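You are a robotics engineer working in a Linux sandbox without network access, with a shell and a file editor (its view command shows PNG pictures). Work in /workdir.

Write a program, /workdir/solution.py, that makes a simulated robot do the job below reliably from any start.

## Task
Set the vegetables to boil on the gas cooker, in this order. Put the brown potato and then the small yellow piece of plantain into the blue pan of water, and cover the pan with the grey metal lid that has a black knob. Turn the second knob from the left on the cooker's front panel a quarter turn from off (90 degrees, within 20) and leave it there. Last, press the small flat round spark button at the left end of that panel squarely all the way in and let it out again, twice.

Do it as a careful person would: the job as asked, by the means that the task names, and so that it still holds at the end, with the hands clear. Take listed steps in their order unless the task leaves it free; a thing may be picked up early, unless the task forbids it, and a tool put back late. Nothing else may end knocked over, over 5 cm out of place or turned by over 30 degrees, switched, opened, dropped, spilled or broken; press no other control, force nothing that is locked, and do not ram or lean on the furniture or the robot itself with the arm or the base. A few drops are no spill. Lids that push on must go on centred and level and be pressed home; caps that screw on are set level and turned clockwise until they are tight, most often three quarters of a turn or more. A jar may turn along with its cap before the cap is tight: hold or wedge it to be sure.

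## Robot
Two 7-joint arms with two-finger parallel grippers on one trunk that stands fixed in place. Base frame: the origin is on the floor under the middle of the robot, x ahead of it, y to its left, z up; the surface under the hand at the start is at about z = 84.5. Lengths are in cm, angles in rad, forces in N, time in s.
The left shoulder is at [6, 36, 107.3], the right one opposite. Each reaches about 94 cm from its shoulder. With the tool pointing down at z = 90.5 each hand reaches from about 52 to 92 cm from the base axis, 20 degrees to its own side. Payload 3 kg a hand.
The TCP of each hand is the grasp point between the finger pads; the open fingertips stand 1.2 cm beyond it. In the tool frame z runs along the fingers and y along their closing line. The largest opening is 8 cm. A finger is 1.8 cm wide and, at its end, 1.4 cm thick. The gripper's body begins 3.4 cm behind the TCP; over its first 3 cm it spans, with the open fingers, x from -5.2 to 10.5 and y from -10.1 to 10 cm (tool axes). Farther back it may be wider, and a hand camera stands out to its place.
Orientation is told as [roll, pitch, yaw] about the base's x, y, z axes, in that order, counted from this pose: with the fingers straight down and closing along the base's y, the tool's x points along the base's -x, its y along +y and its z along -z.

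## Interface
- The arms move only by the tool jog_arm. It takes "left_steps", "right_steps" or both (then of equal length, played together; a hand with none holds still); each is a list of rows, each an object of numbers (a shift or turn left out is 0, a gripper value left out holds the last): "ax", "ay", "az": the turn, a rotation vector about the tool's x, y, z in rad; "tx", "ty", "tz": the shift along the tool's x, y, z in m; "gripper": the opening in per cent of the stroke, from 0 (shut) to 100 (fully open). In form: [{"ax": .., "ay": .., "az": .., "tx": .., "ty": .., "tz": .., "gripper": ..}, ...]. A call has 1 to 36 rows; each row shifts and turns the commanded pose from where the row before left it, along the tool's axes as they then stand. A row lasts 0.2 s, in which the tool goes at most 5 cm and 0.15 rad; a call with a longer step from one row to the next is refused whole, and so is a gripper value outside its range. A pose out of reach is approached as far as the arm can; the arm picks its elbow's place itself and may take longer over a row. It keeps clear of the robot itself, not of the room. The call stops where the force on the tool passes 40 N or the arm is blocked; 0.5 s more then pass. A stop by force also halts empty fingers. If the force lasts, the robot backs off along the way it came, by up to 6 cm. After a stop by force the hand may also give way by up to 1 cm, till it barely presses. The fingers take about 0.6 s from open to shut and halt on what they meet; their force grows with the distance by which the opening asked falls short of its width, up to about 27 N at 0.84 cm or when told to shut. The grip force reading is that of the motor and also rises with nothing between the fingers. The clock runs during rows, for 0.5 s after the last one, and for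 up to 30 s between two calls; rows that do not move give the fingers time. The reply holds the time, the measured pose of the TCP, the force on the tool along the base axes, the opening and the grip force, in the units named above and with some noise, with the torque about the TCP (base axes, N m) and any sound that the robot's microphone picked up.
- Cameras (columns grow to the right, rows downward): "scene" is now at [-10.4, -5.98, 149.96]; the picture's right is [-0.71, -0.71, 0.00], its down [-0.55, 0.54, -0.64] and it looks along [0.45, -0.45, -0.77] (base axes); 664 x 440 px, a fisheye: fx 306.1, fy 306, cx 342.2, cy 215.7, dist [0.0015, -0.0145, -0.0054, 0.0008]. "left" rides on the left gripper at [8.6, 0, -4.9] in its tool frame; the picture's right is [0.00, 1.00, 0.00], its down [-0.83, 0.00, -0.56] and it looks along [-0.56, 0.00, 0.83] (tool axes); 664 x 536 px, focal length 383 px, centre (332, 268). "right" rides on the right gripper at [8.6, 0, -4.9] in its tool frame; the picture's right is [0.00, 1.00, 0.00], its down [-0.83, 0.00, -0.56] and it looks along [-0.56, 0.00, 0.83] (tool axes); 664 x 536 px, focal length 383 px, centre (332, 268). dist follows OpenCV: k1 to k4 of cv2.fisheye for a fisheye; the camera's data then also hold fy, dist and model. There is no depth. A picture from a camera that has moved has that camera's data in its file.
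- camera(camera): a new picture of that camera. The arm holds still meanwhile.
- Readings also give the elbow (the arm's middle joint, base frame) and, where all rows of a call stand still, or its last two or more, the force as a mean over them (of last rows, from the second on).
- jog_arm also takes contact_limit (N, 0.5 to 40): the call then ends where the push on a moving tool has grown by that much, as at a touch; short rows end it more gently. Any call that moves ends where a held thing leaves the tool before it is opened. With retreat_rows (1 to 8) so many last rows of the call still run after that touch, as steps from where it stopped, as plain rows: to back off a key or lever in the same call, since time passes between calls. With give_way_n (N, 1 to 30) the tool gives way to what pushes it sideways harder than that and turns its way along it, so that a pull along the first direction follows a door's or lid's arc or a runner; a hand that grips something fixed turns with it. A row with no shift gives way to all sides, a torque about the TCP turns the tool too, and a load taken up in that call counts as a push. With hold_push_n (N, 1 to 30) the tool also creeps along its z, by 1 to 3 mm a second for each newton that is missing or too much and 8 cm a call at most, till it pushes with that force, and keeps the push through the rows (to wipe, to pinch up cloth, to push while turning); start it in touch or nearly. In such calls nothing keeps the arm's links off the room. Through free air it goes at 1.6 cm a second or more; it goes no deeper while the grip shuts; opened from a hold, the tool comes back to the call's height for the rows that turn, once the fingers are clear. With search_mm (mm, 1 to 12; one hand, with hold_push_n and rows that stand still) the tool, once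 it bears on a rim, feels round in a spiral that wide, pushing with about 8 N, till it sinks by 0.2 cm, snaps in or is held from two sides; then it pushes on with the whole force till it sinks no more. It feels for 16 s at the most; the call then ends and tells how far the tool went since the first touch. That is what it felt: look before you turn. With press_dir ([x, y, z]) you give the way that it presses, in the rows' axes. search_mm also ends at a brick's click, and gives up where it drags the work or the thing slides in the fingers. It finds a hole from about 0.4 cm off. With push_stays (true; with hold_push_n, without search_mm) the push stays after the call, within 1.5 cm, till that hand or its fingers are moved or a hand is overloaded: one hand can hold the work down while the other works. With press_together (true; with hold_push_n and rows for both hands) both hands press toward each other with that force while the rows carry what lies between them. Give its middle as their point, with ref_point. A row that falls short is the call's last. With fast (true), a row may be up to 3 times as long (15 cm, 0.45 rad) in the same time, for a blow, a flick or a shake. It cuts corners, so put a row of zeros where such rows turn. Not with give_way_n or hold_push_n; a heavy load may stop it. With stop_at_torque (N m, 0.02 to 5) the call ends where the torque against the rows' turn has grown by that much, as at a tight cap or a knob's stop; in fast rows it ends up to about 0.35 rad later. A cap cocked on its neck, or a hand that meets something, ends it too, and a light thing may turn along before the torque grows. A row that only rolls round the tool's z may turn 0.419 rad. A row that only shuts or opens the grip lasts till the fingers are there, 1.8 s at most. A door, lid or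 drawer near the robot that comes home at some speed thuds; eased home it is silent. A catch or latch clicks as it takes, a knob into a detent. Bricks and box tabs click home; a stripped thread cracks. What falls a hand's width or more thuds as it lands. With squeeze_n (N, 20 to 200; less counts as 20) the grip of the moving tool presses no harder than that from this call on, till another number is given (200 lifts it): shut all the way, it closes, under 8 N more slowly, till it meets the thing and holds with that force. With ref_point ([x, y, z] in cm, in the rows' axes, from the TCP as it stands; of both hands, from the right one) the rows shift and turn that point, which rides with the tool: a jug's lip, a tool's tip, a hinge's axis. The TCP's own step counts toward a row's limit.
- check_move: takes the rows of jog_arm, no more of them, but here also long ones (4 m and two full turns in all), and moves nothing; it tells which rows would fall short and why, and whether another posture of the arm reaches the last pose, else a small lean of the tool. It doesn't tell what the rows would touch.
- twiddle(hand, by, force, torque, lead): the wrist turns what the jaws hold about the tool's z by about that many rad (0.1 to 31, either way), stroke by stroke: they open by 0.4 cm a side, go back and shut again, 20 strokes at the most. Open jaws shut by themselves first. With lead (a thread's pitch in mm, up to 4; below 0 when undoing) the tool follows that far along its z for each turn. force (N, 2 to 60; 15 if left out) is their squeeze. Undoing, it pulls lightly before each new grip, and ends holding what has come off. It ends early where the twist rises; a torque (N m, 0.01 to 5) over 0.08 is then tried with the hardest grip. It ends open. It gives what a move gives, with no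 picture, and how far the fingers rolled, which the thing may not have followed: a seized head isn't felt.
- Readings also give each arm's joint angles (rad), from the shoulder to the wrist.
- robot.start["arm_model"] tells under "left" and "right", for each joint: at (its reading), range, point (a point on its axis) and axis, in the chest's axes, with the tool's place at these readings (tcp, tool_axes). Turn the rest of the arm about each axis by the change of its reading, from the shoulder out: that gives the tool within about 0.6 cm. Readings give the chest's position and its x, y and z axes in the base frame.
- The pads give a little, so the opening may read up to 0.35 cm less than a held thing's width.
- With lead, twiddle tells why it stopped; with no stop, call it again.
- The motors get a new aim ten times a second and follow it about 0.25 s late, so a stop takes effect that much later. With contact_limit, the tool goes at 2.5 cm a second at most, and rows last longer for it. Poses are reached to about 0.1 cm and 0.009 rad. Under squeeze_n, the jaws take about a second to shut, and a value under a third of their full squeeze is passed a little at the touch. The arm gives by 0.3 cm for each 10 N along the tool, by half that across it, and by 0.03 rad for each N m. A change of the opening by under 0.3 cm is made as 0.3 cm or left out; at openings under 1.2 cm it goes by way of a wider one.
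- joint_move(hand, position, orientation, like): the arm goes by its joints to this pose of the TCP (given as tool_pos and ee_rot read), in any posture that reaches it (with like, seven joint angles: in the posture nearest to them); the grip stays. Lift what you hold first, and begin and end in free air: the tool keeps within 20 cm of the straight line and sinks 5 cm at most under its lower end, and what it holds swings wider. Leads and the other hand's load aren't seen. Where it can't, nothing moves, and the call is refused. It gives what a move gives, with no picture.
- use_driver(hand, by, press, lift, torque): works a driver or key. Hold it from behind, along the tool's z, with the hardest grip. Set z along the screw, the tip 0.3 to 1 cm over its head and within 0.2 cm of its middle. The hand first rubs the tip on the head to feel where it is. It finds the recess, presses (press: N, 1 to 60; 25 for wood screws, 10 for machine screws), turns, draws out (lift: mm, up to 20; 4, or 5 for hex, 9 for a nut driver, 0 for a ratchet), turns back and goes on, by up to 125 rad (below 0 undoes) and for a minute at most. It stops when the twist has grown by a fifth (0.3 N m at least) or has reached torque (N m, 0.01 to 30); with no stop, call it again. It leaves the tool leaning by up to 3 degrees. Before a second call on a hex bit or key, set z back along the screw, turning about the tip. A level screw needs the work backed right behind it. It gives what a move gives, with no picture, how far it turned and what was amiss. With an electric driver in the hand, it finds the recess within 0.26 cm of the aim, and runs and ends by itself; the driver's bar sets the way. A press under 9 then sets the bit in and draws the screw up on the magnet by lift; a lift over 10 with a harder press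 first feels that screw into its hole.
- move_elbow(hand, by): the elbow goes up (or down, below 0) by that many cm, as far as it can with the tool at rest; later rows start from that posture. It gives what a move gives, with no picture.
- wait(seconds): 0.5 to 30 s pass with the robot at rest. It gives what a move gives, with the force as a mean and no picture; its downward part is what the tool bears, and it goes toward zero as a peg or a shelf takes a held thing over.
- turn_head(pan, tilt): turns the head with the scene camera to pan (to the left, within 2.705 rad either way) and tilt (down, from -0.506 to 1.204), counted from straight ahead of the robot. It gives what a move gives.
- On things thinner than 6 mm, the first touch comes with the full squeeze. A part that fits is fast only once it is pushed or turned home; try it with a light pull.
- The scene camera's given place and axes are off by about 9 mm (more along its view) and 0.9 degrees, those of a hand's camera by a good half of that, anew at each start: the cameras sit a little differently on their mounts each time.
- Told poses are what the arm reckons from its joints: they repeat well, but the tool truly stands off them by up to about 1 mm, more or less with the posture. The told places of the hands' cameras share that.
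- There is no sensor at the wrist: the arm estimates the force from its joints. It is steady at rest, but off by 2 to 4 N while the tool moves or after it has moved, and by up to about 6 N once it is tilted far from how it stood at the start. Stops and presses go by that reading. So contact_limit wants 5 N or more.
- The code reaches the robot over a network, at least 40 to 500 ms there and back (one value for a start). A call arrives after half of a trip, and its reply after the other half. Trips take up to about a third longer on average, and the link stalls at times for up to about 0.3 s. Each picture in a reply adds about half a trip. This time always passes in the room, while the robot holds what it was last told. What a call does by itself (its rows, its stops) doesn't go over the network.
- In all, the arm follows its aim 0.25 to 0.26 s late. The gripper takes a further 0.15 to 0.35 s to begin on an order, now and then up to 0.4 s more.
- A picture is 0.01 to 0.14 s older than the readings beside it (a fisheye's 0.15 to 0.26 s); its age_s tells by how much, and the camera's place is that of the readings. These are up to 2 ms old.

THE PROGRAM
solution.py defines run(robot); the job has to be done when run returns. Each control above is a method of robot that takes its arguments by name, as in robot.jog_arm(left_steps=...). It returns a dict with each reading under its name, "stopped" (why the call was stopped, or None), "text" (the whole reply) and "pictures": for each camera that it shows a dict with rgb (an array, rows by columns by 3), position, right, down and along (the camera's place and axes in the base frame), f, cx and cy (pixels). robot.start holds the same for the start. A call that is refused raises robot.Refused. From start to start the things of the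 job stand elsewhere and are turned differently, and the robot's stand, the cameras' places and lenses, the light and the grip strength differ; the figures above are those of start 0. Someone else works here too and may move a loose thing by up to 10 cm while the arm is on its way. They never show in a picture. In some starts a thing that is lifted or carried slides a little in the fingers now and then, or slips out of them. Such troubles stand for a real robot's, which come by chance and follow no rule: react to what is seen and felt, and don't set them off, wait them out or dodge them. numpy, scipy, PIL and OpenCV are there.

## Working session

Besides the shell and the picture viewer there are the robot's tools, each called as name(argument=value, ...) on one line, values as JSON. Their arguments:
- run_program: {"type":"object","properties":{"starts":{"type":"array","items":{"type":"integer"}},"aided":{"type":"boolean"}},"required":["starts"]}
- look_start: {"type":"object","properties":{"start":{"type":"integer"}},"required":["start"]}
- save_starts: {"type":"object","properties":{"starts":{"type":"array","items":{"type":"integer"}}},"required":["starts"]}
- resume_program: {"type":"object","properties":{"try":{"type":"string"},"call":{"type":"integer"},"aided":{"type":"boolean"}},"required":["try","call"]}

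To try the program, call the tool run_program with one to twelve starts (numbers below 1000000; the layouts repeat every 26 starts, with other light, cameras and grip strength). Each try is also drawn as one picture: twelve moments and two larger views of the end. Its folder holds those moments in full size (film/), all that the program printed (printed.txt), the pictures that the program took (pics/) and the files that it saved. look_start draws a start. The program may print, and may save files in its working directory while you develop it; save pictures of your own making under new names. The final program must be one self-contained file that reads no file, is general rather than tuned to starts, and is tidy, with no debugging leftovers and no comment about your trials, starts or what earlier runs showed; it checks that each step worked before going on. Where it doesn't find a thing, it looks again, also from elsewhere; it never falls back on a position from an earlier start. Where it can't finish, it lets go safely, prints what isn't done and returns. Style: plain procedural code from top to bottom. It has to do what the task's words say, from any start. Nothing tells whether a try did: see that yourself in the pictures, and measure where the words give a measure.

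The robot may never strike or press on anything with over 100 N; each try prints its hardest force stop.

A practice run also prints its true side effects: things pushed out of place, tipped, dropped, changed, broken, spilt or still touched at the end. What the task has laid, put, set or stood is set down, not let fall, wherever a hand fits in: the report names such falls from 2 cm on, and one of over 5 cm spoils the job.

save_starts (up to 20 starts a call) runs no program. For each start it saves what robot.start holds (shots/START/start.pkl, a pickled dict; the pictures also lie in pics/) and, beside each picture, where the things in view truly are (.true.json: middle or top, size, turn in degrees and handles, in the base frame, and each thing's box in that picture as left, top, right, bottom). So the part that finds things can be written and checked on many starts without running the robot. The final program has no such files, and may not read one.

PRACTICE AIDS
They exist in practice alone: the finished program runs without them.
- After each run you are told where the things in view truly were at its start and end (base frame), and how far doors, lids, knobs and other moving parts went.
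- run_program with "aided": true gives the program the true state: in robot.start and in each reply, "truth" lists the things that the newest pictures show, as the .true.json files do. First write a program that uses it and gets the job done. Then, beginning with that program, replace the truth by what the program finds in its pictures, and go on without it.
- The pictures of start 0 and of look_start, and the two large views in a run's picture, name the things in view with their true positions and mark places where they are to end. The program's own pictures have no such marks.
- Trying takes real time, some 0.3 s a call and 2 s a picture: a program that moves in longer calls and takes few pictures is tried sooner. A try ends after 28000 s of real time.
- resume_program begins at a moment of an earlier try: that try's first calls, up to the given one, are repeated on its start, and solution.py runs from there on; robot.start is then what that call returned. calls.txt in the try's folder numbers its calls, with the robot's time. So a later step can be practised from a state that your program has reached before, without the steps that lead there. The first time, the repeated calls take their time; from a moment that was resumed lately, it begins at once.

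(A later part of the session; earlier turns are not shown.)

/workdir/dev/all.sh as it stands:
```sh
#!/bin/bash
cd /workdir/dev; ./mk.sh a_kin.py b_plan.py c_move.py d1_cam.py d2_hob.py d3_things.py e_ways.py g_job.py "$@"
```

```bash
cd /workdir/dev/src; cat e_ways.py z_debug.py
```

```text
# ---------------------------------------------------------------- ways to take and place things

# Radius and height over the thing's place of the upright cylinders that cover it.
SHAPES = {"potato": ((3.7, 2.9),), "plantain": ((1.9, 1.5),), "pan": ((7.1, 0.0),), "lid": ((8.3, -2.0), (1.6, 0.6))}
HANDLE_REACH, LID_RADIUS = 19.4, 8.3
APPROACH_GAP = {"potato": 8.0, "plantain": 6.0, "lid": 5.5}


def hand_axes(closing, pitch=0.0, roll=0.0):
    """Fingers down and closing along a heading, then leant about that line and across it."""
    return turn(UP * (closing - np.pi / 2)) @ TOOL_DOWN @ turn([0, pitch, 0]) @ turn([roll, 0, 0])


def bearing(hand, point):
    offset = point - SHOULDER * MIRROR[hand]
    return np.arctan2(offset[1], offset[0])


def leanings(hand, point, closing, pitches):
    """Tool axes that close along a heading and lean back toward the hand's shoulder, with their pitch."""
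    side = np.sign(heading(bearing(hand, point)) @ hand_axes(closing)[:, 0])
    return [(hand_axes(closing, side * pitch), pitch) for pitch in np.radians(pitches)]


def viewing_pose(eye, target, down):
    """The tool pose that has its camera at the eye, aimed at the target, with the picture's down toward `down`."""
    along = unit(target - eye)
    right = unit(np.cross(down, along))
    axes = np.stack([right, np.cross(along, right), along], 1) @ CAMERA_AXES.T
    return eye - axes @ CAMERA_PLACE, axes


def top_views(target, hands, spread=6.0):
    """Ways to see a place from three sides above it or, with no spread, just once."""
    ways = []
    for hand in hands:
        outward = bearing(hand, target)
        for height, back in itertools.product((19, 16), (0, 4, 8, 12)):
            for angle in outward + np.radians(range(0, 360, 45)):
                eye = target + height * UP - back * heading(outward)
                poses = [viewing_pose(eye + shift, target + 0.6 * shift - heading(angle), -heading(angle))
                         for shift in spread * heading(angle + np.radians([60, -60, 180]))]
                ways.append(dict(hand=hand, poses=poses if spread else poses[:1], cost=0.5 * (back + 19 - height)))
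    return ways


def panel_views(world, target, hands):
    ways = []
    for hand in hands:
        for rise in np.radians([35, 45, 55]):
            for side in np.radians([0, -20, 20]):
                eye = target + 21 * world["axes"] @ (np.sin(rise) * UP - np.cos(rise) * heading(side))
                for down in (UP, -UP):
                    ways.append(dict(hand=hand, poses=[viewing_pose(eye, target, down)], cost=3 * rise + 3 * abs(side)))
    return ways


def vegetable_grips(world, name, hands):
    thing, ways = world["things"][name], []
    for hand in hands:
        outward = bearing(hand, thing["place"])
        middle, shorts = (thing["place"], (0.0, 0.7, 1.3)) if name == "potato" else (thing["place"] + 1.0 * UP, (0.0,))
        if thing.get("closing") is not None:
            turns = np.radians([0, -15, 15, -30, 30, -45, 45, -65, 65, 90])
            closings = [(thing["closing"] + t + flip, abs(t)) for t in turns for flip in (0, np.pi)]
        else:
            closings = [(outward + t, 0.0) for t in np.radians(range(0, 360, 30))]
        for closing, askew in closings:
            for axes, pitch in leanings(hand, middle, closing, (0, 10, 20, 30, 38, 46, 54)):
                for short in shorts:
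                    grip = backed((middle, axes), short)
                    lifted = shifted(grip, 6 * UP - 4 * np.sin(pitch) * heading(outward))
                    ways.append(dict(hand=hand, poses=[backed(grip, 9), grip, lifted], firm=not short and askew < 0.3,
                                     cost=7 * askew ** 2 + 4 * pitch ** 2 + 2 * pitch + 6 * short))
    return ways


def nearer_spots(world, hand, place):
    """Level shifts from a place to spots on the counter nearer to a hand's shoulder, with their costs."""
    shifts = []
    for u, v in itertools.product(range(8, 36, 3), (34, 37, 40)):
        shift = to_base(world, (u, v, place[2])) - place
        gain = -shift @ heading(bearing(hand, place))
        crowding = sum(max(10 - apart(place + shift, thing["place"]), 0) for thing in world["things"].values())
        if gain > 3:
            shifts.append((shift, crowding + 0.2 * np.linalg.norm(shift) - 0.5 * min(gain, 14)))
    return shifts


def pan_drops(world, name, hands):
    """Ways to lower a vegetable into the pan, off its middle, till the hand is just over the rim."""
    rim, ways = world["things"]["pan"]["place"], []
    for hand in hands:
        for closing in np.radians(range(0, 360, 20)):
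            for side in (-1, 1):
                spot = rim + side * (2.0 if name == "potato" else 3.0) * heading(closing + np.pi / 2)
                crowding = sum(3 * max(5.0 - apart(spot, place), 0) for place in world["in pan"].values())
                for axes, pitch in leanings(hand, spot, closing, (0, 6, 12, 18, 24)):
                    low = (spot - (3.2 * np.cos(pitch) - 2.9 * np.sin(pitch)) * UP, axes)
                    ways.append(dict(hand=hand, poses=[(spot + 6.5 * UP, axes), low], cost=14 * pitch + crowding))
    return ways


def lid_slides(world):
    """Level shifts that bring the lid out from under the pan's handle, shortest first."""
    knob, pan = world["things"]["lid"]["place"], world["things"]["pan"]
    rim = pan["place"]
    tip = rim + HANDLE_REACH * pan.get("handle", 0)
    slides = np.array([np.zeros(3)] + [length * heading(angle) for length in (2, 3.5, 5, 6.5)
                                       for angle in np.radians(range(0, 360, 15))])
    body, handle = [(*rim[:2], *rim[:2], 7.1, 0, 200)], [(*rim[:2], *tip[:2], 1.6, 0, 200)]
    free = slab_distance(knob + slides, body + handle) > LID_RADIUS + 1.0
    away = slab_distance(knob + slides / 2, body) > min(LID_RADIUS + 1.0, slab_distance(knob, body))
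    fitting = slides[free & (away | ~slides.any(1))]
    return fitting if len(fitting) and knob[2] < PAN_RIM else slides[:1]


def lid_ways(world, name):
    knob, rim, ways = world["things"][name]["place"], world["things"]["pan"]["place"], []
    for hand in HANDS:
        outward = heading(bearing(hand, knob))
        slide = min(lid_slides(world), key=lambda slide: np.linalg.norm(slide) + 1.5 * slide @ outward)
        for closing in np.radians(range(0, 360, 15)):
            for axes, pitch in leanings(hand, knob, closing, (0, 8, 16, 24, 32, 40)):
                grip = (knob + 0.3 * UP, axes)
                free = shifted(grip, 1.2 * UP + slide)
                high = (at_height(free[0], PAN_RIM + 6.5), axes)
                over = (at_height(rim, PAN_RIM + 6.5), axes)
                poses = [backed(grip, 8), grip, shifted(grip, 1.2 * UP), free, high, over,
                         shifted(over, -3.5 * UP), backed(over, 1.0)]
                ways.append(dict(hand=hand, poses=poses, cost=8 * pitch ** 2 + 3 * pitch))
    return ways


def panel_axes(world, roll, pitch=0.0, swing=0.0):
    """Fingers into the panel and closing level, rolled clockwise, then leant about and across the closing line."""
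    inward, left = world["axes"] @ PANEL_IN, world["axes"][:, 1]
    square = np.stack([np.cross(left, inward), left, inward], 1)
    return square @ turn([0, 0, roll]) @ turn([0, pitch, 0]) @ turn([swing, 0, 0])


def panel_leans(world):
    """Small turns that raise a hand at the panel or swing it sideways, with their angles."""
    inward, left = world["axes"] @ PANEL_IN, world["axes"][:, 1]
    return [(np.eye(3), 0.0)] + [(turn(lean * turn(inward * side) @ left), lean)
                                 for lean in np.radians([6, 10, 14, 19, 25]) for side in np.radians(range(-90, 91, 30))]


def knob_ways(world, now, by):
    inward, ways = world["axes"] @ PANEL_IN, []
    for hand in HANDS:
        for lean, angle in panel_leans(world):
            middle = to_base(world, KNOB) - (1.5 + 1.0 * angle) * inward
            for flip in (0, np.pi):
                arc = [(middle, lean @ panel_axes(world, now + flip + share * by)) for share in (0, 0.5, 1)]
                before, after = (shifted(backed(pose, 2.4), 12 * (inward @ pose[1][:, 0]) * pose[1][:, 0])
                                 for pose in (arc[0], arc[-1]))
                ways.append(dict(hand=hand, poses=[before, *arc, after], cost=25 * angle ** 2 + 4 * angle))
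    return ways


def button_ways(world):
    inward, ways = world["axes"] @ PANEL_IN, []
    for hand in HANDS:
        for roll in np.radians(range(0, 360, 20)):
            for pitch in np.radians([0, -10, 10, -20, 20, -30, 30]):
                axes = panel_axes(world, roll, pitch)
                touch = (to_base(world, BUTTON) - 1.2 * axes[:, 2], axes)
                poses = [shifted(touch, depth * inward) for depth in (-3, -0.6, 0.4)]
                ways.append(dict(hand=hand, poses=poses, cost=30 * pitch ** 2 + 6 * abs(pitch)))
    return ways




import pickle, sys, time, traceback
_plain_run = run
_DEBUG = {"shots": [], "log": None, "world": None, "skip": set()}
def _say(*a):
    if _DEBUG["log"] is None: _DEBUG["log"] = open("log.txt", "w")
    print(*a, file=_DEBUG["log"], flush=True)
def _stack():
    return ">".join(f.name for f in traceback.extract_stack() if f.filename.endswith("solution.py") and not f.name.startswith(("_", "<")) and f.name not in ("run", "call", "traced"))
class _Spy:
    def __init__(self, robot): self._r = robot; self.start = robot.start; self.Refused = robot.Refused; self.n = 0; self.h = "left"
    def __getattr__(self, name):
        def call(**k):
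            w = _DEBUG["world"]
            try: r = getattr(self._r, name)(**k)
            except self.Refused as e: _say("  REFUSED", name, _stack(), e, k.get("hand"), np.round(k.get("like", 0), 2).tolist(), [joints(w, h).round(2).tolist() for h in HANDS]); raise
            self.n += 1
            if name == "camera":
                c = k["camera"]; p = r["pictures"][c]
                state = {x: w.get(x) for x in ("origin", "axes", "mounts")}; state["things"] = {n: dict(t) for n, t in w["things"].items()}
                _DEBUG["shots"].append(dict(n=self.n, tag=_stack(), hand=c, pic={x: y for x, y in p.items() if x != "rgb"}, png=cv2.imencode(".png", p["rgb"])[1], truth=r.get("truth"), state=state,
                                            r={x: y for x, y in w["readings"].items() if x not in ("pictures", "truth", "text")}))
                _say(self.n, "pic", len(_DEBUG["shots"]) - 1, c, _stack())
            else:
                h = k.get("hand") or ("left" if "left_steps" in k else "right" if "right_steps" in k else self.h); self.h = h
                heard = [l for l in r["text"].split("\n") if l.startswith("heard")]
                tcp = np.round(to_cooker(w, np.array(r[h + "_tool_pos"])), 1).tolist() if "origin" in w else r[h + "_tool_pos"]
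                _say(self.n, "t%.0f" % r["time"], name[:5], h[0], _stack().split(">", 1)[-1], tcp, "w", r[h + "_gripper_width"], r[h + "_grip_force"], "F", r[h + "_contact_force"], *heard, "STOP " + r["stopped"][:110] if r["stopped"] else "")
            return r
        return call
def _trace(name):
    f = globals()[name]
    def traced(*a, **k):
        t = time.process_time(); out = f(*a, **k); w = _DEBUG["world"]
        def short(x):
            if isinstance(x, dict): return {n: short(v) for n, v in x.items() if n in ("hand", "cost", "total", "place", "closing", "score", "misfit", "firm", "potato", "plantain")}
            if isinstance(x, (list, tuple)): return [short(v) for v in x]
            if isinstance(x, np.ndarray) and x.shape == (3,) and x[2] > 50 and "origin" in w: return np.round(to_cooker(w, x), 2).tolist()
            if isinstance(x, np.ndarray): return np.round(x, 2).tolist()
            return round(float(x), 2) if isinstance(x, (float, np.floating)) else x
        _say("   =", name, *[x for x in a if isinstance(x, str)], "->", short(out), "cpu %.1f" % (time.process_time() - t)); return out
    globals()[name] = traced
for _n in "reach park measure glimpse sight still_there pan_rim pan_handle read_panel plantain_in_hand find_hob".split():
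    if _n in globals(): _trace(_n)
_plain_survey = survey
def survey(world):
    _DEBUG["world"] = world; _plain_survey(world); _say("   = origin", world["origin"], np.degrees(np.arctan2(world["axes"][1, 0], world["axes"][0, 0])))
def run(robot):
    try: _plain_run(_Spy(robot))
    finally:
        start = {k: v for k, v in robot.start.items()}
        pickle.dump(dict(shots=_DEBUG["shots"], start=start), open("data.pkl", "wb"))
```

```bash
cd /workdir/dev/src; cat g_job.py
```

```text
# ---------------------------------------------------------------- finding things

# Places in the cooker's frame from over which the hands see the counter and then the hob.
SEARCH_POINTS = [(12, 36, 97), (32, 37, 97), (8, 54, 97), (38, 6, 97), (38, -16, 97), (16, -16, 97), (18, 2, 97)]


def first_pictures(world):
    """Yields the hands' pictures of the start, then others with each hand swung outward."""
    for hand in HANDS:
        picture = world["robot"].start["pictures"][hand]
        world["mounts"][hand].append(camera_mount(picture))
        yield develop(picture, world["mounts"][hand][0])
    for hand in HANDS[::-1]:
        position, axes = tool_pose(world, hand)
        for angle in (0.6, 1.2):
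            jog(world, hand, [(position, turn(-MIRROR[hand][1] * angle * UP) @ axes)])
            yield snap(world, hand)


def notice(world, picture, names):
    """Notes the places of those of some things that a picture shows where they weren't known to be."""
    for name in names:
        place = pan_rim(picture) if name == "pan" else glimpse(world, picture, name)
        if place is not None and (name not in world["things"] or apart(place, world["things"][name]["place"]) > 1.5):
            world["things"][name] = dict(place=place)


def search(world, name):
    """Yields where a thing is supposed to be; while it isn't there, looks over the worktops for it."""
    for point in [None] + 2 * SEARCH_POINTS[::1 if name in ("potato", "plantain") else -1]:
        way = point and reach(world, top_views(to_base(world, point), HANDS, spread=0))
        if way:
            notice(world, snap(world, way["hand"]), missing(world))
        if name in world["things"]:
            yield world["things"][name]["place"]
            del world["things"][name]
    raise RuntimeError(f"the {name} was not found")


def survey(world):
    """Finds the cooker, and roughly where the loose things are."""
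    pictures, hobs = [], []
    for picture in first_pictures(world):
        pictures.append(picture)
        hobs.append(find_hob(picture))
        score, world["origin"], world["axes"] = max(hobs, key=lambda hob: hob[0])
        if score > 0.19 and len(pictures) > 1:
            break
    if score < 0.11:
        del world["origin"]
        raise RuntimeError("the cooker was not found")
    for picture in pictures[::-1]:
        notice(world, picture, missing(world))
    for name in missing(world):
        next(search(world, name))


def reach_view(world, views, hands):
    """Brings one of some hands, or else any hand, to one of the views that a function gives for them."""
    return reach(world, views(hands)) or reach(world, views(HANDS))


def look_round(world, place, hands):
    """Yields pictures of a place from three sides above it."""
    way = reach_view(world, lambda choice: top_views(place, choice), hands)
    for pose in way["poses"] if way else ():
        jog(world, way["hand"], [pose], step=4.0)
        yield snap(world, way["hand"])


def inspect(world, name, place, hands):
    """Measures a thing that should be near a place, noting its neighbours; gives None if it isn't there."""
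    for _ in range(4):
        sightings = []
        for picture in look_round(world, place, hands):
            notice(world, picture, {"pan", "potato", "plantain"} - {name, *world["in pan"]})
            sightings.append(sight(world, picture, name, place))
            if not sightings[-1] or apart(sightings[-1]["place"], place) > 3.5:
                break
        sightings = [seen for seen in sightings if seen]
        whole = [seen for seen in sightings if seen["outline"] is not None]
        thing = measure(name, whole) if len(whole) == 3 else None
        if thing or not sightings:
            return thing
        place = world["things"][name]["place"] = sightings[-1]["place"]
    return None


def locate(world, name, ways):
    """Finds and measures a thing, with the hand that is best placed for the given ways to take it."""
    for place in search(world, name):
        ranked = ranked_ways(world, ways(world, name), opening=APPROACH_GAP[name], ignore=(name, "other arm"))
        thing = inspect(world, name, place, [ranked[0]["hand"]] if ranked else HANDS)
        if thing:
            world["things"][name] = thing
            return


def view_pan(world):
    """Measures the pan from above, and notes which vegetables lie in it."""
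    for place in search(world, "pan"):
        for _ in range(2):
            pictures = list(look_round(world, place, HANDS))
            rims = [rim for rim in map(pan_rim, pictures) if rim is not None]
            if not rims:
                break
            aimed, place = place, np.mean(rims, axis=0)
            if len(rims) > 1 and apart(aimed, place) < 3.0:
                world["things"]["pan"] = dict(place=place, handle=pan_handle(pictures, place))
                for name, picture in itertools.product(("potato", "plantain"), pictures):
                    seen = glimpse(world, picture, name)
                    if seen is not None and over_pan(world, seen):
                        world["in pan"][name] = seen
                return


def over_pan(world, place):
    return apart(place, world["things"]["pan"]["place"]) < PAN_RADIUS


def still_there(world, hand, name):
    """Whether a look from the hand shows the thing where it was measured."""
    place = world["things"][name]["place"]
    seen = sight(world, snap(world, hand), name, place)
    if seen and np.linalg.norm(np.cross(unit(seen["place"] - seen["eye"]), place - seen["eye"])) > 0.25 * WIDTH[name]:
        world["things"][name] = dict(place=seen["place"])
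        return False
    return bool(seen)


# ---------------------------------------------------------------- taking and letting go

def holds(world):
    """Whether the thing that was taken is still between the fingers."""
    hand, name = world["held"]["hand"], world["held"]["name"]
    if name == "plantain":
        return plantain_in_hand(world, hand)
    return finger_gap(world, hand) > 0.6 * WIDTH[name]


def close_gently(world, hand):
    """Closes on the soft plantain to a little under its width, which holds it with a few newtons."""
    for opening in (WIDTH["plantain"] - 0.5, WIDTH["plantain"] - 0.9, WIDTH["plantain"] - 1.3):
        set_fingers(world, hand, opening)
        if note(world, world["robot"].wait(seconds=0.8))[hand + "_grip_force"] > 2.0:
            return


def take(world, name, ways):
    """Grips a measured thing in the best of some ways; gives that way, or None with the hand clear again."""
    way = reach(world, ways, opening=APPROACH_GAP[name], ignore=(name,))
    if not way or not still_there(world, way["hand"], name):
        return None
    hand, (above, grip) = way["hand"], way["poses"][:2]
    world["held"] = dict(hand=hand, name=name, above=above, grip=grip, place=world["things"][name]["place"])
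    set_fingers(world, hand, APPROACH_GAP[name])
    if (not jog(world, hand, [backed(grip, 5)]) and still_there(world, hand, name)
            and not jog(world, hand, [grip], step=0.4, contact_limit=7)):
        if name == "plantain":
            close_gently(world, hand)
        else:
            set_fingers(world, hand, 0)
        if not jog(world, hand, [shifted(grip, 0.8 * UP)], step=0.4) and holds(world):
            del world["things"][name]
            return way
    release(world, above, world["things"][name]["place"])
    return None


def release(world, clear, place):
    """Opens the fingers and takes them to a clear pose, noting the place where the thing should be now."""
    hand, name = world["held"]["hand"], world["held"]["name"]
    world["held"] = None
    world["things"][name] = dict(place=place)
    set_fingers(world, hand, max(finger_gap(world, hand), WIDTH[name]) + 1.0)
    jog(world, hand, [clear], step=2.0)
    set_fingers(world, hand, OPEN)


def carry(world, poses, step=1.5, **options):
    """Takes the held thing through poses; tells whether it is still held. If not, the hand is made free."""
    hand = world["held"]["hand"]
    if poses:
        jog(world, hand, poses, step=step, **options)
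    if holds(world):
        return True
    position, axes = tool_pose(world, hand)
    release(world, (at_height(position, max(position[2], PAN_RIM + 3)), axes),
            at_height(position, world["held"]["place"][2]))
    return False


def load_fit(world):
    """How a hand with its load is to be fitted into the room."""
    hand, name = world["held"]["hand"], world["held"]["name"]
    return dict(opening=finger_gap(world, hand), load=min(WIDTH[name] / 2, 2.2))


def put_back(world):
    """Sets the held thing down where it was taken."""
    held = world["held"]
    reach(world, [dict(hand=held["hand"], poses=[shifted(held["grip"], 4 * UP), held["grip"]], cost=0)], **load_fit(world))
    if carry(world, [held["grip"]], step=0.4, contact_limit=7):
        release(world, held["above"], held["place"])


# ---------------------------------------------------------------- the vegetables

def vegetable_ways(world, name):
    """Grips of a vegetable, each with the added cost of reaching into the pan with that hand."""
    ways = []
    for hand in HANDS:
        drops = ranked_ways(world, pan_drops(world, name, [hand]), opening=WIDTH[name], ignore=("pan", name, "other arm"))
        if drops:
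            ways += [dict(way, cost=way["cost"] + drops[0]["cost"]) for way in vegetable_grips(world, name, [hand])]
    return ways


def draw_nearer(world):
    """Sets a poorly gripped thing down again where it is easier to reach; tells whether there is such a spot."""
    held = world["held"]
    for shift, _ in sorted(nearer_spots(world, held["hand"], held["place"]), key=lambda spot: spot[1]):
        over, down, clear = (shifted(pose, shift) for pose in (tool_pose(world, held["hand"]), held["grip"], held["above"]))
        if np.isfinite(can_jog(world, held["hand"], [over, down, clear], opening=OPEN)):
            if carry(world, [over], step=0.8) and carry(world, [down], step=0.3, contact_limit=7):
                release(world, clear, held["place"] + shift)
            return True
    return False


def lower_into_pan(world):
    """Carries the held vegetable into the pan and lets it go there, or else puts it back."""
    hand, name, pan = world["held"]["hand"], world["held"]["name"], world["things"]["pan"]
    for _ in range(3):
        way = reach(world, pan_drops(world, name, [hand]), ignore=("pan",),
                    opening=finger_gap(world, hand), load=SHAPES[name][0][0])
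        if not carry(world, []):
            return
        rim = pan_rim(snap(world, hand)) if way else None
        if rim is None:
            break
        if apart(rim, pan["place"]) > 1.3:
            pan["place"] = rim
            continue
        over, low = way["poses"]
        jog(world, hand, [(at_height(low[0], PAN_RIM + 3.5), low[1])], step=1.5)
        jog(world, hand, [low], step=0.4, contact_limit=7)
        if tool_pose(world, hand)[0][2] < PAN_RIM - 1.0:
            release(world, over, at_height(low[0], LOOKS[name][0]))
            return
        jog(world, hand, [over])
    put_back(world)
    del pan["handle"]


def put_in_pan(world, name):
    nearer = 0
    for _ in range(10):
        if "handle" not in world["things"]["pan"] or over_pan(world, world["things"][name]["place"]):
            view_pan(world)
        if name not in world["in pan"]:
            locate(world, name, vegetable_ways)
            if over_pan(world, world["things"][name]["place"]):
                world["in pan"][name] = world["things"][name]["place"]
        if name in world["in pan"]:
            del world["things"][name]
            return
        way = "handle" in world["things"]["pan"] and take(world, name, vegetable_ways(world, name))
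        if way and not way["firm"] and nearer < 2 and draw_nearer(world):
            nearer += 1
        elif way and carry(world, way["poses"][2:]):
            lower_into_pan(world)
    raise RuntimeError(f"the {name} could not be put into the pan")


# ---------------------------------------------------------------- the lid

def move_lid(world):
    """Takes the measured lid by its knob and sets it on the pan, or back if it doesn't come to rest there."""
    way = take(world, "lid", lid_ways(world, "lid"))
    if not way:
        return
    above, grip, raised, free, high, over, low, clear = way["poses"]
    if not (carry(world, [raised, free, high, over]) and carry(world, [low], step=0.2, contact_limit=6)):
        return
    if tool_pose(world, way["hand"])[0][2] > low[0][2] + 0.25:
        release(world, clear, world["things"]["pan"]["place"] + LID_KNOB_RISE * UP)
    elif carry(world, [over, high, free, raised]) and carry(world, [grip], step=0.2, contact_limit=6):
        release(world, above, world["held"]["place"])
        view_pan(world)


def cover_pan(world):
    for _ in range(7):
        locate(world, "lid", lid_ways)
        if "handle" not in world["things"]["pan"]:
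            view_pan(world)
        knob, rim = world["things"]["lid"]["place"], world["things"]["pan"]["place"]
        if apart(knob, rim) < 0.8 and abs(knob[2] - PAN_RIM - LID_KNOB_RISE) < 1.0:
            return
        move_lid(world)
    raise RuntimeError("the lid could not be set on the pan")


# ---------------------------------------------------------------- the panel

def view_panel(world, hands):
    """Measures the panel from close by and gives the second knob's angle, clockwise from off."""
    for v in (6, 3, 9, 0):
        way = reach_view(world, lambda choice: panel_views(world, to_base(world, KNOB + [0, v, 0]), choice), hands)
        angle = read_panel(world, snap(world, way["hand"])) if way else None
        if angle is not None:
            return angle
    raise RuntimeError("the cooker's knobs were not found")


def turn_knob(world):
    ranked = ranked_ways(world, knob_ways(world, 0.0, np.pi / 2), opening=None, ignore=("other arm",))
    hands = [ranked[0]["hand"]] if ranked else HANDS
    for _ in range(5):
        angle = view_panel(world, hands)
        if abs(angle - np.pi / 2) < np.radians(9):
            return
        way = reach(world, knob_ways(world, angle, np.pi / 2 - angle), opening=None)
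        if not way:
            continue
        hand, (before, grip, half, turned, after) = way["hand"], way["poses"]
        set_fingers(world, hand, 2.6)
        if jog(world, hand, [grip], step=0.3, contact_limit=9) or set_fingers(world, hand, 0) < 0.5:
            after = before
        elif jog(world, hand, [half, turned], step_turn=0.1, stop_at_torque=1.5):
            after = backed(tool_pose(world, hand), 2.4)
        set_fingers(world, hand, 2.6)
        jog(world, hand, [after], step=1.0)
        set_fingers(world, hand, OPEN)
    raise RuntimeError("the knob could not be set to a quarter turn")


def press_once(world, hand, near):
    """Pushes the button in small steps till it clicks, then on to its stop, and lets it out.

    Tells whether it clicked.
    """
    inward, robot = world["axes"] @ PANEL_IN, world["robot"]
    jog(world, hand, [near], step=1.0)
    step = dict(zip(("tx", "ty", "tz"), (0.0018 * inward @ near[1]).tolist()))
    idle = np.array(world["readings"][hand + "_contact_force"])
    clicked = False
    for _ in range(12):
        reply = note(world, robot.jog_arm(**{hand + "_steps": [step, {}]}))
        clicked = "heard: click" in reply["text"]
        if clicked or reply["stopped"] or (idle - reply[hand + "_contact_force"]) @ inward > 22:
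            break
    if clicked:
        note(world, robot.jog_arm(**{hand + "_steps": [step] * 3 + [{}] * 2}))
    jog(world, hand, [shifted(near, -1.0 * inward)], step=1.0)
    return clicked


def press_button(world):
    presses = 0
    for _ in range(4):
        way = reach(world, button_ways(world), opening=None)
        if way:
            hand, (before, near, _) = way["hand"], way["poses"]
            set_fingers(world, hand, 0)
            while presses < 2 and press_once(world, hand, near):
                presses += 1
            jog(world, hand, [before])
            set_fingers(world, hand, OPEN)
            if presses == 2:
                return
        view_panel(world, HANDS)
    raise RuntimeError(f"the button clicked {presses} times out of two")


# ---------------------------------------------------------------- the job

def let_go(world):
    """Sets down what is still held and takes the hands out of the way."""
    if world["held"]:
        put_back(world)
    for hand in set(HANDS) - world["parked"]:
        park(world, hand)


def run(robot):
    world = {"robot": robot, "readings": robot.start, "random": np.random.default_rng(0),
             "mounts": {hand: [] for hand in HANDS}, "things": {}, "in pan": {}, "parked": set(), "held": None}
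    steps = [("finding the things", survey, ()),
             ("potato into the pan", put_in_pan, ("potato",)),
             ("plantain into the pan", put_in_pan, ("plantain",)),
             ("lid on the pan", cover_pan, ()),
             ("knob a quarter turn", turn_knob, ()),
             ("spark button twice", press_button, ())]
    for index, (_, step, arguments) in enumerate(steps):
        try:
            step(world, *arguments)
        except (RuntimeError, robot.Refused) as problem:
            print(f"Stopped: {problem}. Not done: {', '.join(title for title, _, _ in steps[index:])}.")
            break
    else:
        print("All steps are done.")
    if "origin" in world:
        let_go(world)
```

```bash
cd /workdir/dev; ./all.sh z_debug.py; cat mk.sh; python -c "import ast;ast.parse(open('/workdir/solution.py').read())"
```

```text
#!/bin/bash
cd /workdir/dev/src
out=/workdir/solution.py
for f in "$@"; do cat $f; echo; echo; done | cat -s > /dev/null
python - "$@" <<'P'
import sys
open('/workdir/solution.py','w').write("\n\n\n".join(open(f).read().strip("\n") for f in sys.argv[1:])+"\n")
P
python -m pyflakes $out 2>/dev/null || python -m py_compile $out
```

run_program(starts=[2,0], aided=true)

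```text
start 2: the program ran to its end; ended at 355 s after 219 calls; force stops 0; side effects: none; picture: runs/027_start2/film.png
truly, at the start (base frame, cm): potato middle [67.0, 21.5, 91.2], turned -70.0 degrees; milk pan middle [77.0, -9.4, 91.9], turned -90.0 degrees; fried plantain piece middle [76.7, 25.4, 89.9], turned -135.0 degrees; pot lid middle [84.5, -26.0, 89.9], turned -90.0 degrees; front left ring knob middle [58.5, -8.7, 79.8], turned to 0.0 degrees (shut 0.0, open 150.0); spark button middle [59.3, 6.6, 79.6], slid to -0.0 (shut 0.0, open 0.3); burner cap middle [77.0, -26.0, 86.3], turned -90.0 degrees; back right ring knob middle [58.5, -24.7, 79.8], turned to 0.0 degrees (shut 0.0, open 150.0); oven knob middle [58.5, -33.2, 79.8], turned to 0.0 degrees (shut 0.0, open 190.0); front right ring knob middle [58.5, -16.7, 79.8], turned to 0.0 degrees (shut 0.0, open 150.0); pan support middle [88.5, -26.0, 86.1], turned -90.0 degrees
truly, at the end (base frame, cm): milk pan middle [77.0, -9.5, 91.9], turned -90.0 degrees; pot lid middle [77.3, -2.5, 98.4], turned -90.0 degrees; front left ring knob middle [58.5, -8.7, 79.8], turned to 0.0 degrees (shut 0.0, open 150.0); spark button middle [59.3, 6.6, 79.6], slid to -0.0 (shut 0.0, open 0.3)
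truly, parts that move: front left ring knob turns from 0 (shut) to 150 (open) degrees: 0 at the start, 0 to 0 on the way, 0 at the end; spark button slides from 0 (shut) to 3 (open) mm: -0 at the start, -0 to -0 on the way, -0 at the end; back right ring knob turns from 0 (shut) to 150 (open) degrees: 0 at the start, 0 to 0 on the way, 0 at the end; oven knob turns from 0 (shut) to 190 (open) degrees: 0 at the start, 0 to 0 on the way, 0 at the end; front right ring knob turns from 0 (shut) to 150 (open) degrees: 0 at the start, 0 to 0 on the way, 0 at the end; back left ring knob turns from 0 (shut) to 150 (open) degrees: 0 at the start, 0 to 0 on the way, 0 at the end; oven door turns from 0 (shut) to 88 (open) degrees: -0 at the start, -0 to -0 on the way, -0 at the end; hot tap turns from 0 (shut) to 120 (open) degrees: 0 at the start, 0 to 0 on the way, 0 at the end
Stopped: the knob could not be set to a quarter turn. Not done: knob a quarter turn, spark button twice.

start 0: the program ran to its end; ended at 257 s after 166 calls; force stops 0; side effects: none; picture: runs/027_start0/film.png
truly, at the start (base frame, cm): potato middle [84.1, -40.8, 91.2], turned 142.0 degrees; milk pan middle [44.3, -57.6, 91.9], turned -135.0 degrees; fried plantain piece middle [63.0, -17.7, 89.9], turned -49.0 degrees; pot lid middle [37.8, -74.6, 89.9], turned -135.0 degrees; front left ring knob middle [31.7, -44.0, 79.8], turned to 0.0 degrees (shut 0.0, open 150.0); spark button middle [43.1, -33.7, 79.6], slid to -0.0 (shut 0.0, open 0.3)
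truly, at the end (base frame, cm): milk pan middle [44.3, -57.5, 91.9], turned -135.0 degrees; front left ring knob middle [31.7, -44.0, 79.8], turned to 0.0 degrees (shut 0.0, open 150.0); spark button middle [43.1, -33.7, 79.6], slid to -0.0 (shut 0.0, open 0.3); oven knob middle [14.3, -61.3, 79.8], turned to 0.0 degrees (shut 0.0, open 190.0); back right ring knob middle [20.4, -55.3, 79.8], turned to 0.0 degrees (shut 0.0, open 150.0); burner cap middle [32.5, -69.3, 86.3], turned -135.0 degrees; front right ring knob middle [26.0, -49.6, 79.8], turned to 0.0 degrees (shut 0.0, open 150.0)
truly, parts that move: front left ring knob turns from 0 (shut) to 150 (open) degrees: 0 at the start, 0 to 0 on the way, 0 at the end; spark button slides from 0 (shut) to 3 (open) mm: -0 at the start, -0 to -0 on the way, -0 at the end; back left ring knob turns from 0 (shut) to 150 (open) degrees: 0 at the start, 0 to 0 on the way, 0 at the end; front right ring knob turns from 0 (shut) to 150 (open) degrees: 0 at the start, 0 to 0 on the way, 0 at the end; back right ring knob turns from 0 (shut) to 150 (open) degrees: 0 at the start, 0 to 0 on the way, 0 at the end; oven knob turns from 0 (shut) to 190 (open) degrees: 0 at the start, 0 to 0 on the way, 0 at the end; hot tap turns from 0 (shut) to 120 (open) degrees: 0 at the start, 0 to 0 on the way, 0 at the end; oven door turns from 0 (shut) to 88 (open) degrees: -0 at the start, -0 to -0 on the way, -0 at the end
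Stopped: the cooker's knobs were not found. Not done: knob a quarter turn, spark button twice.
```

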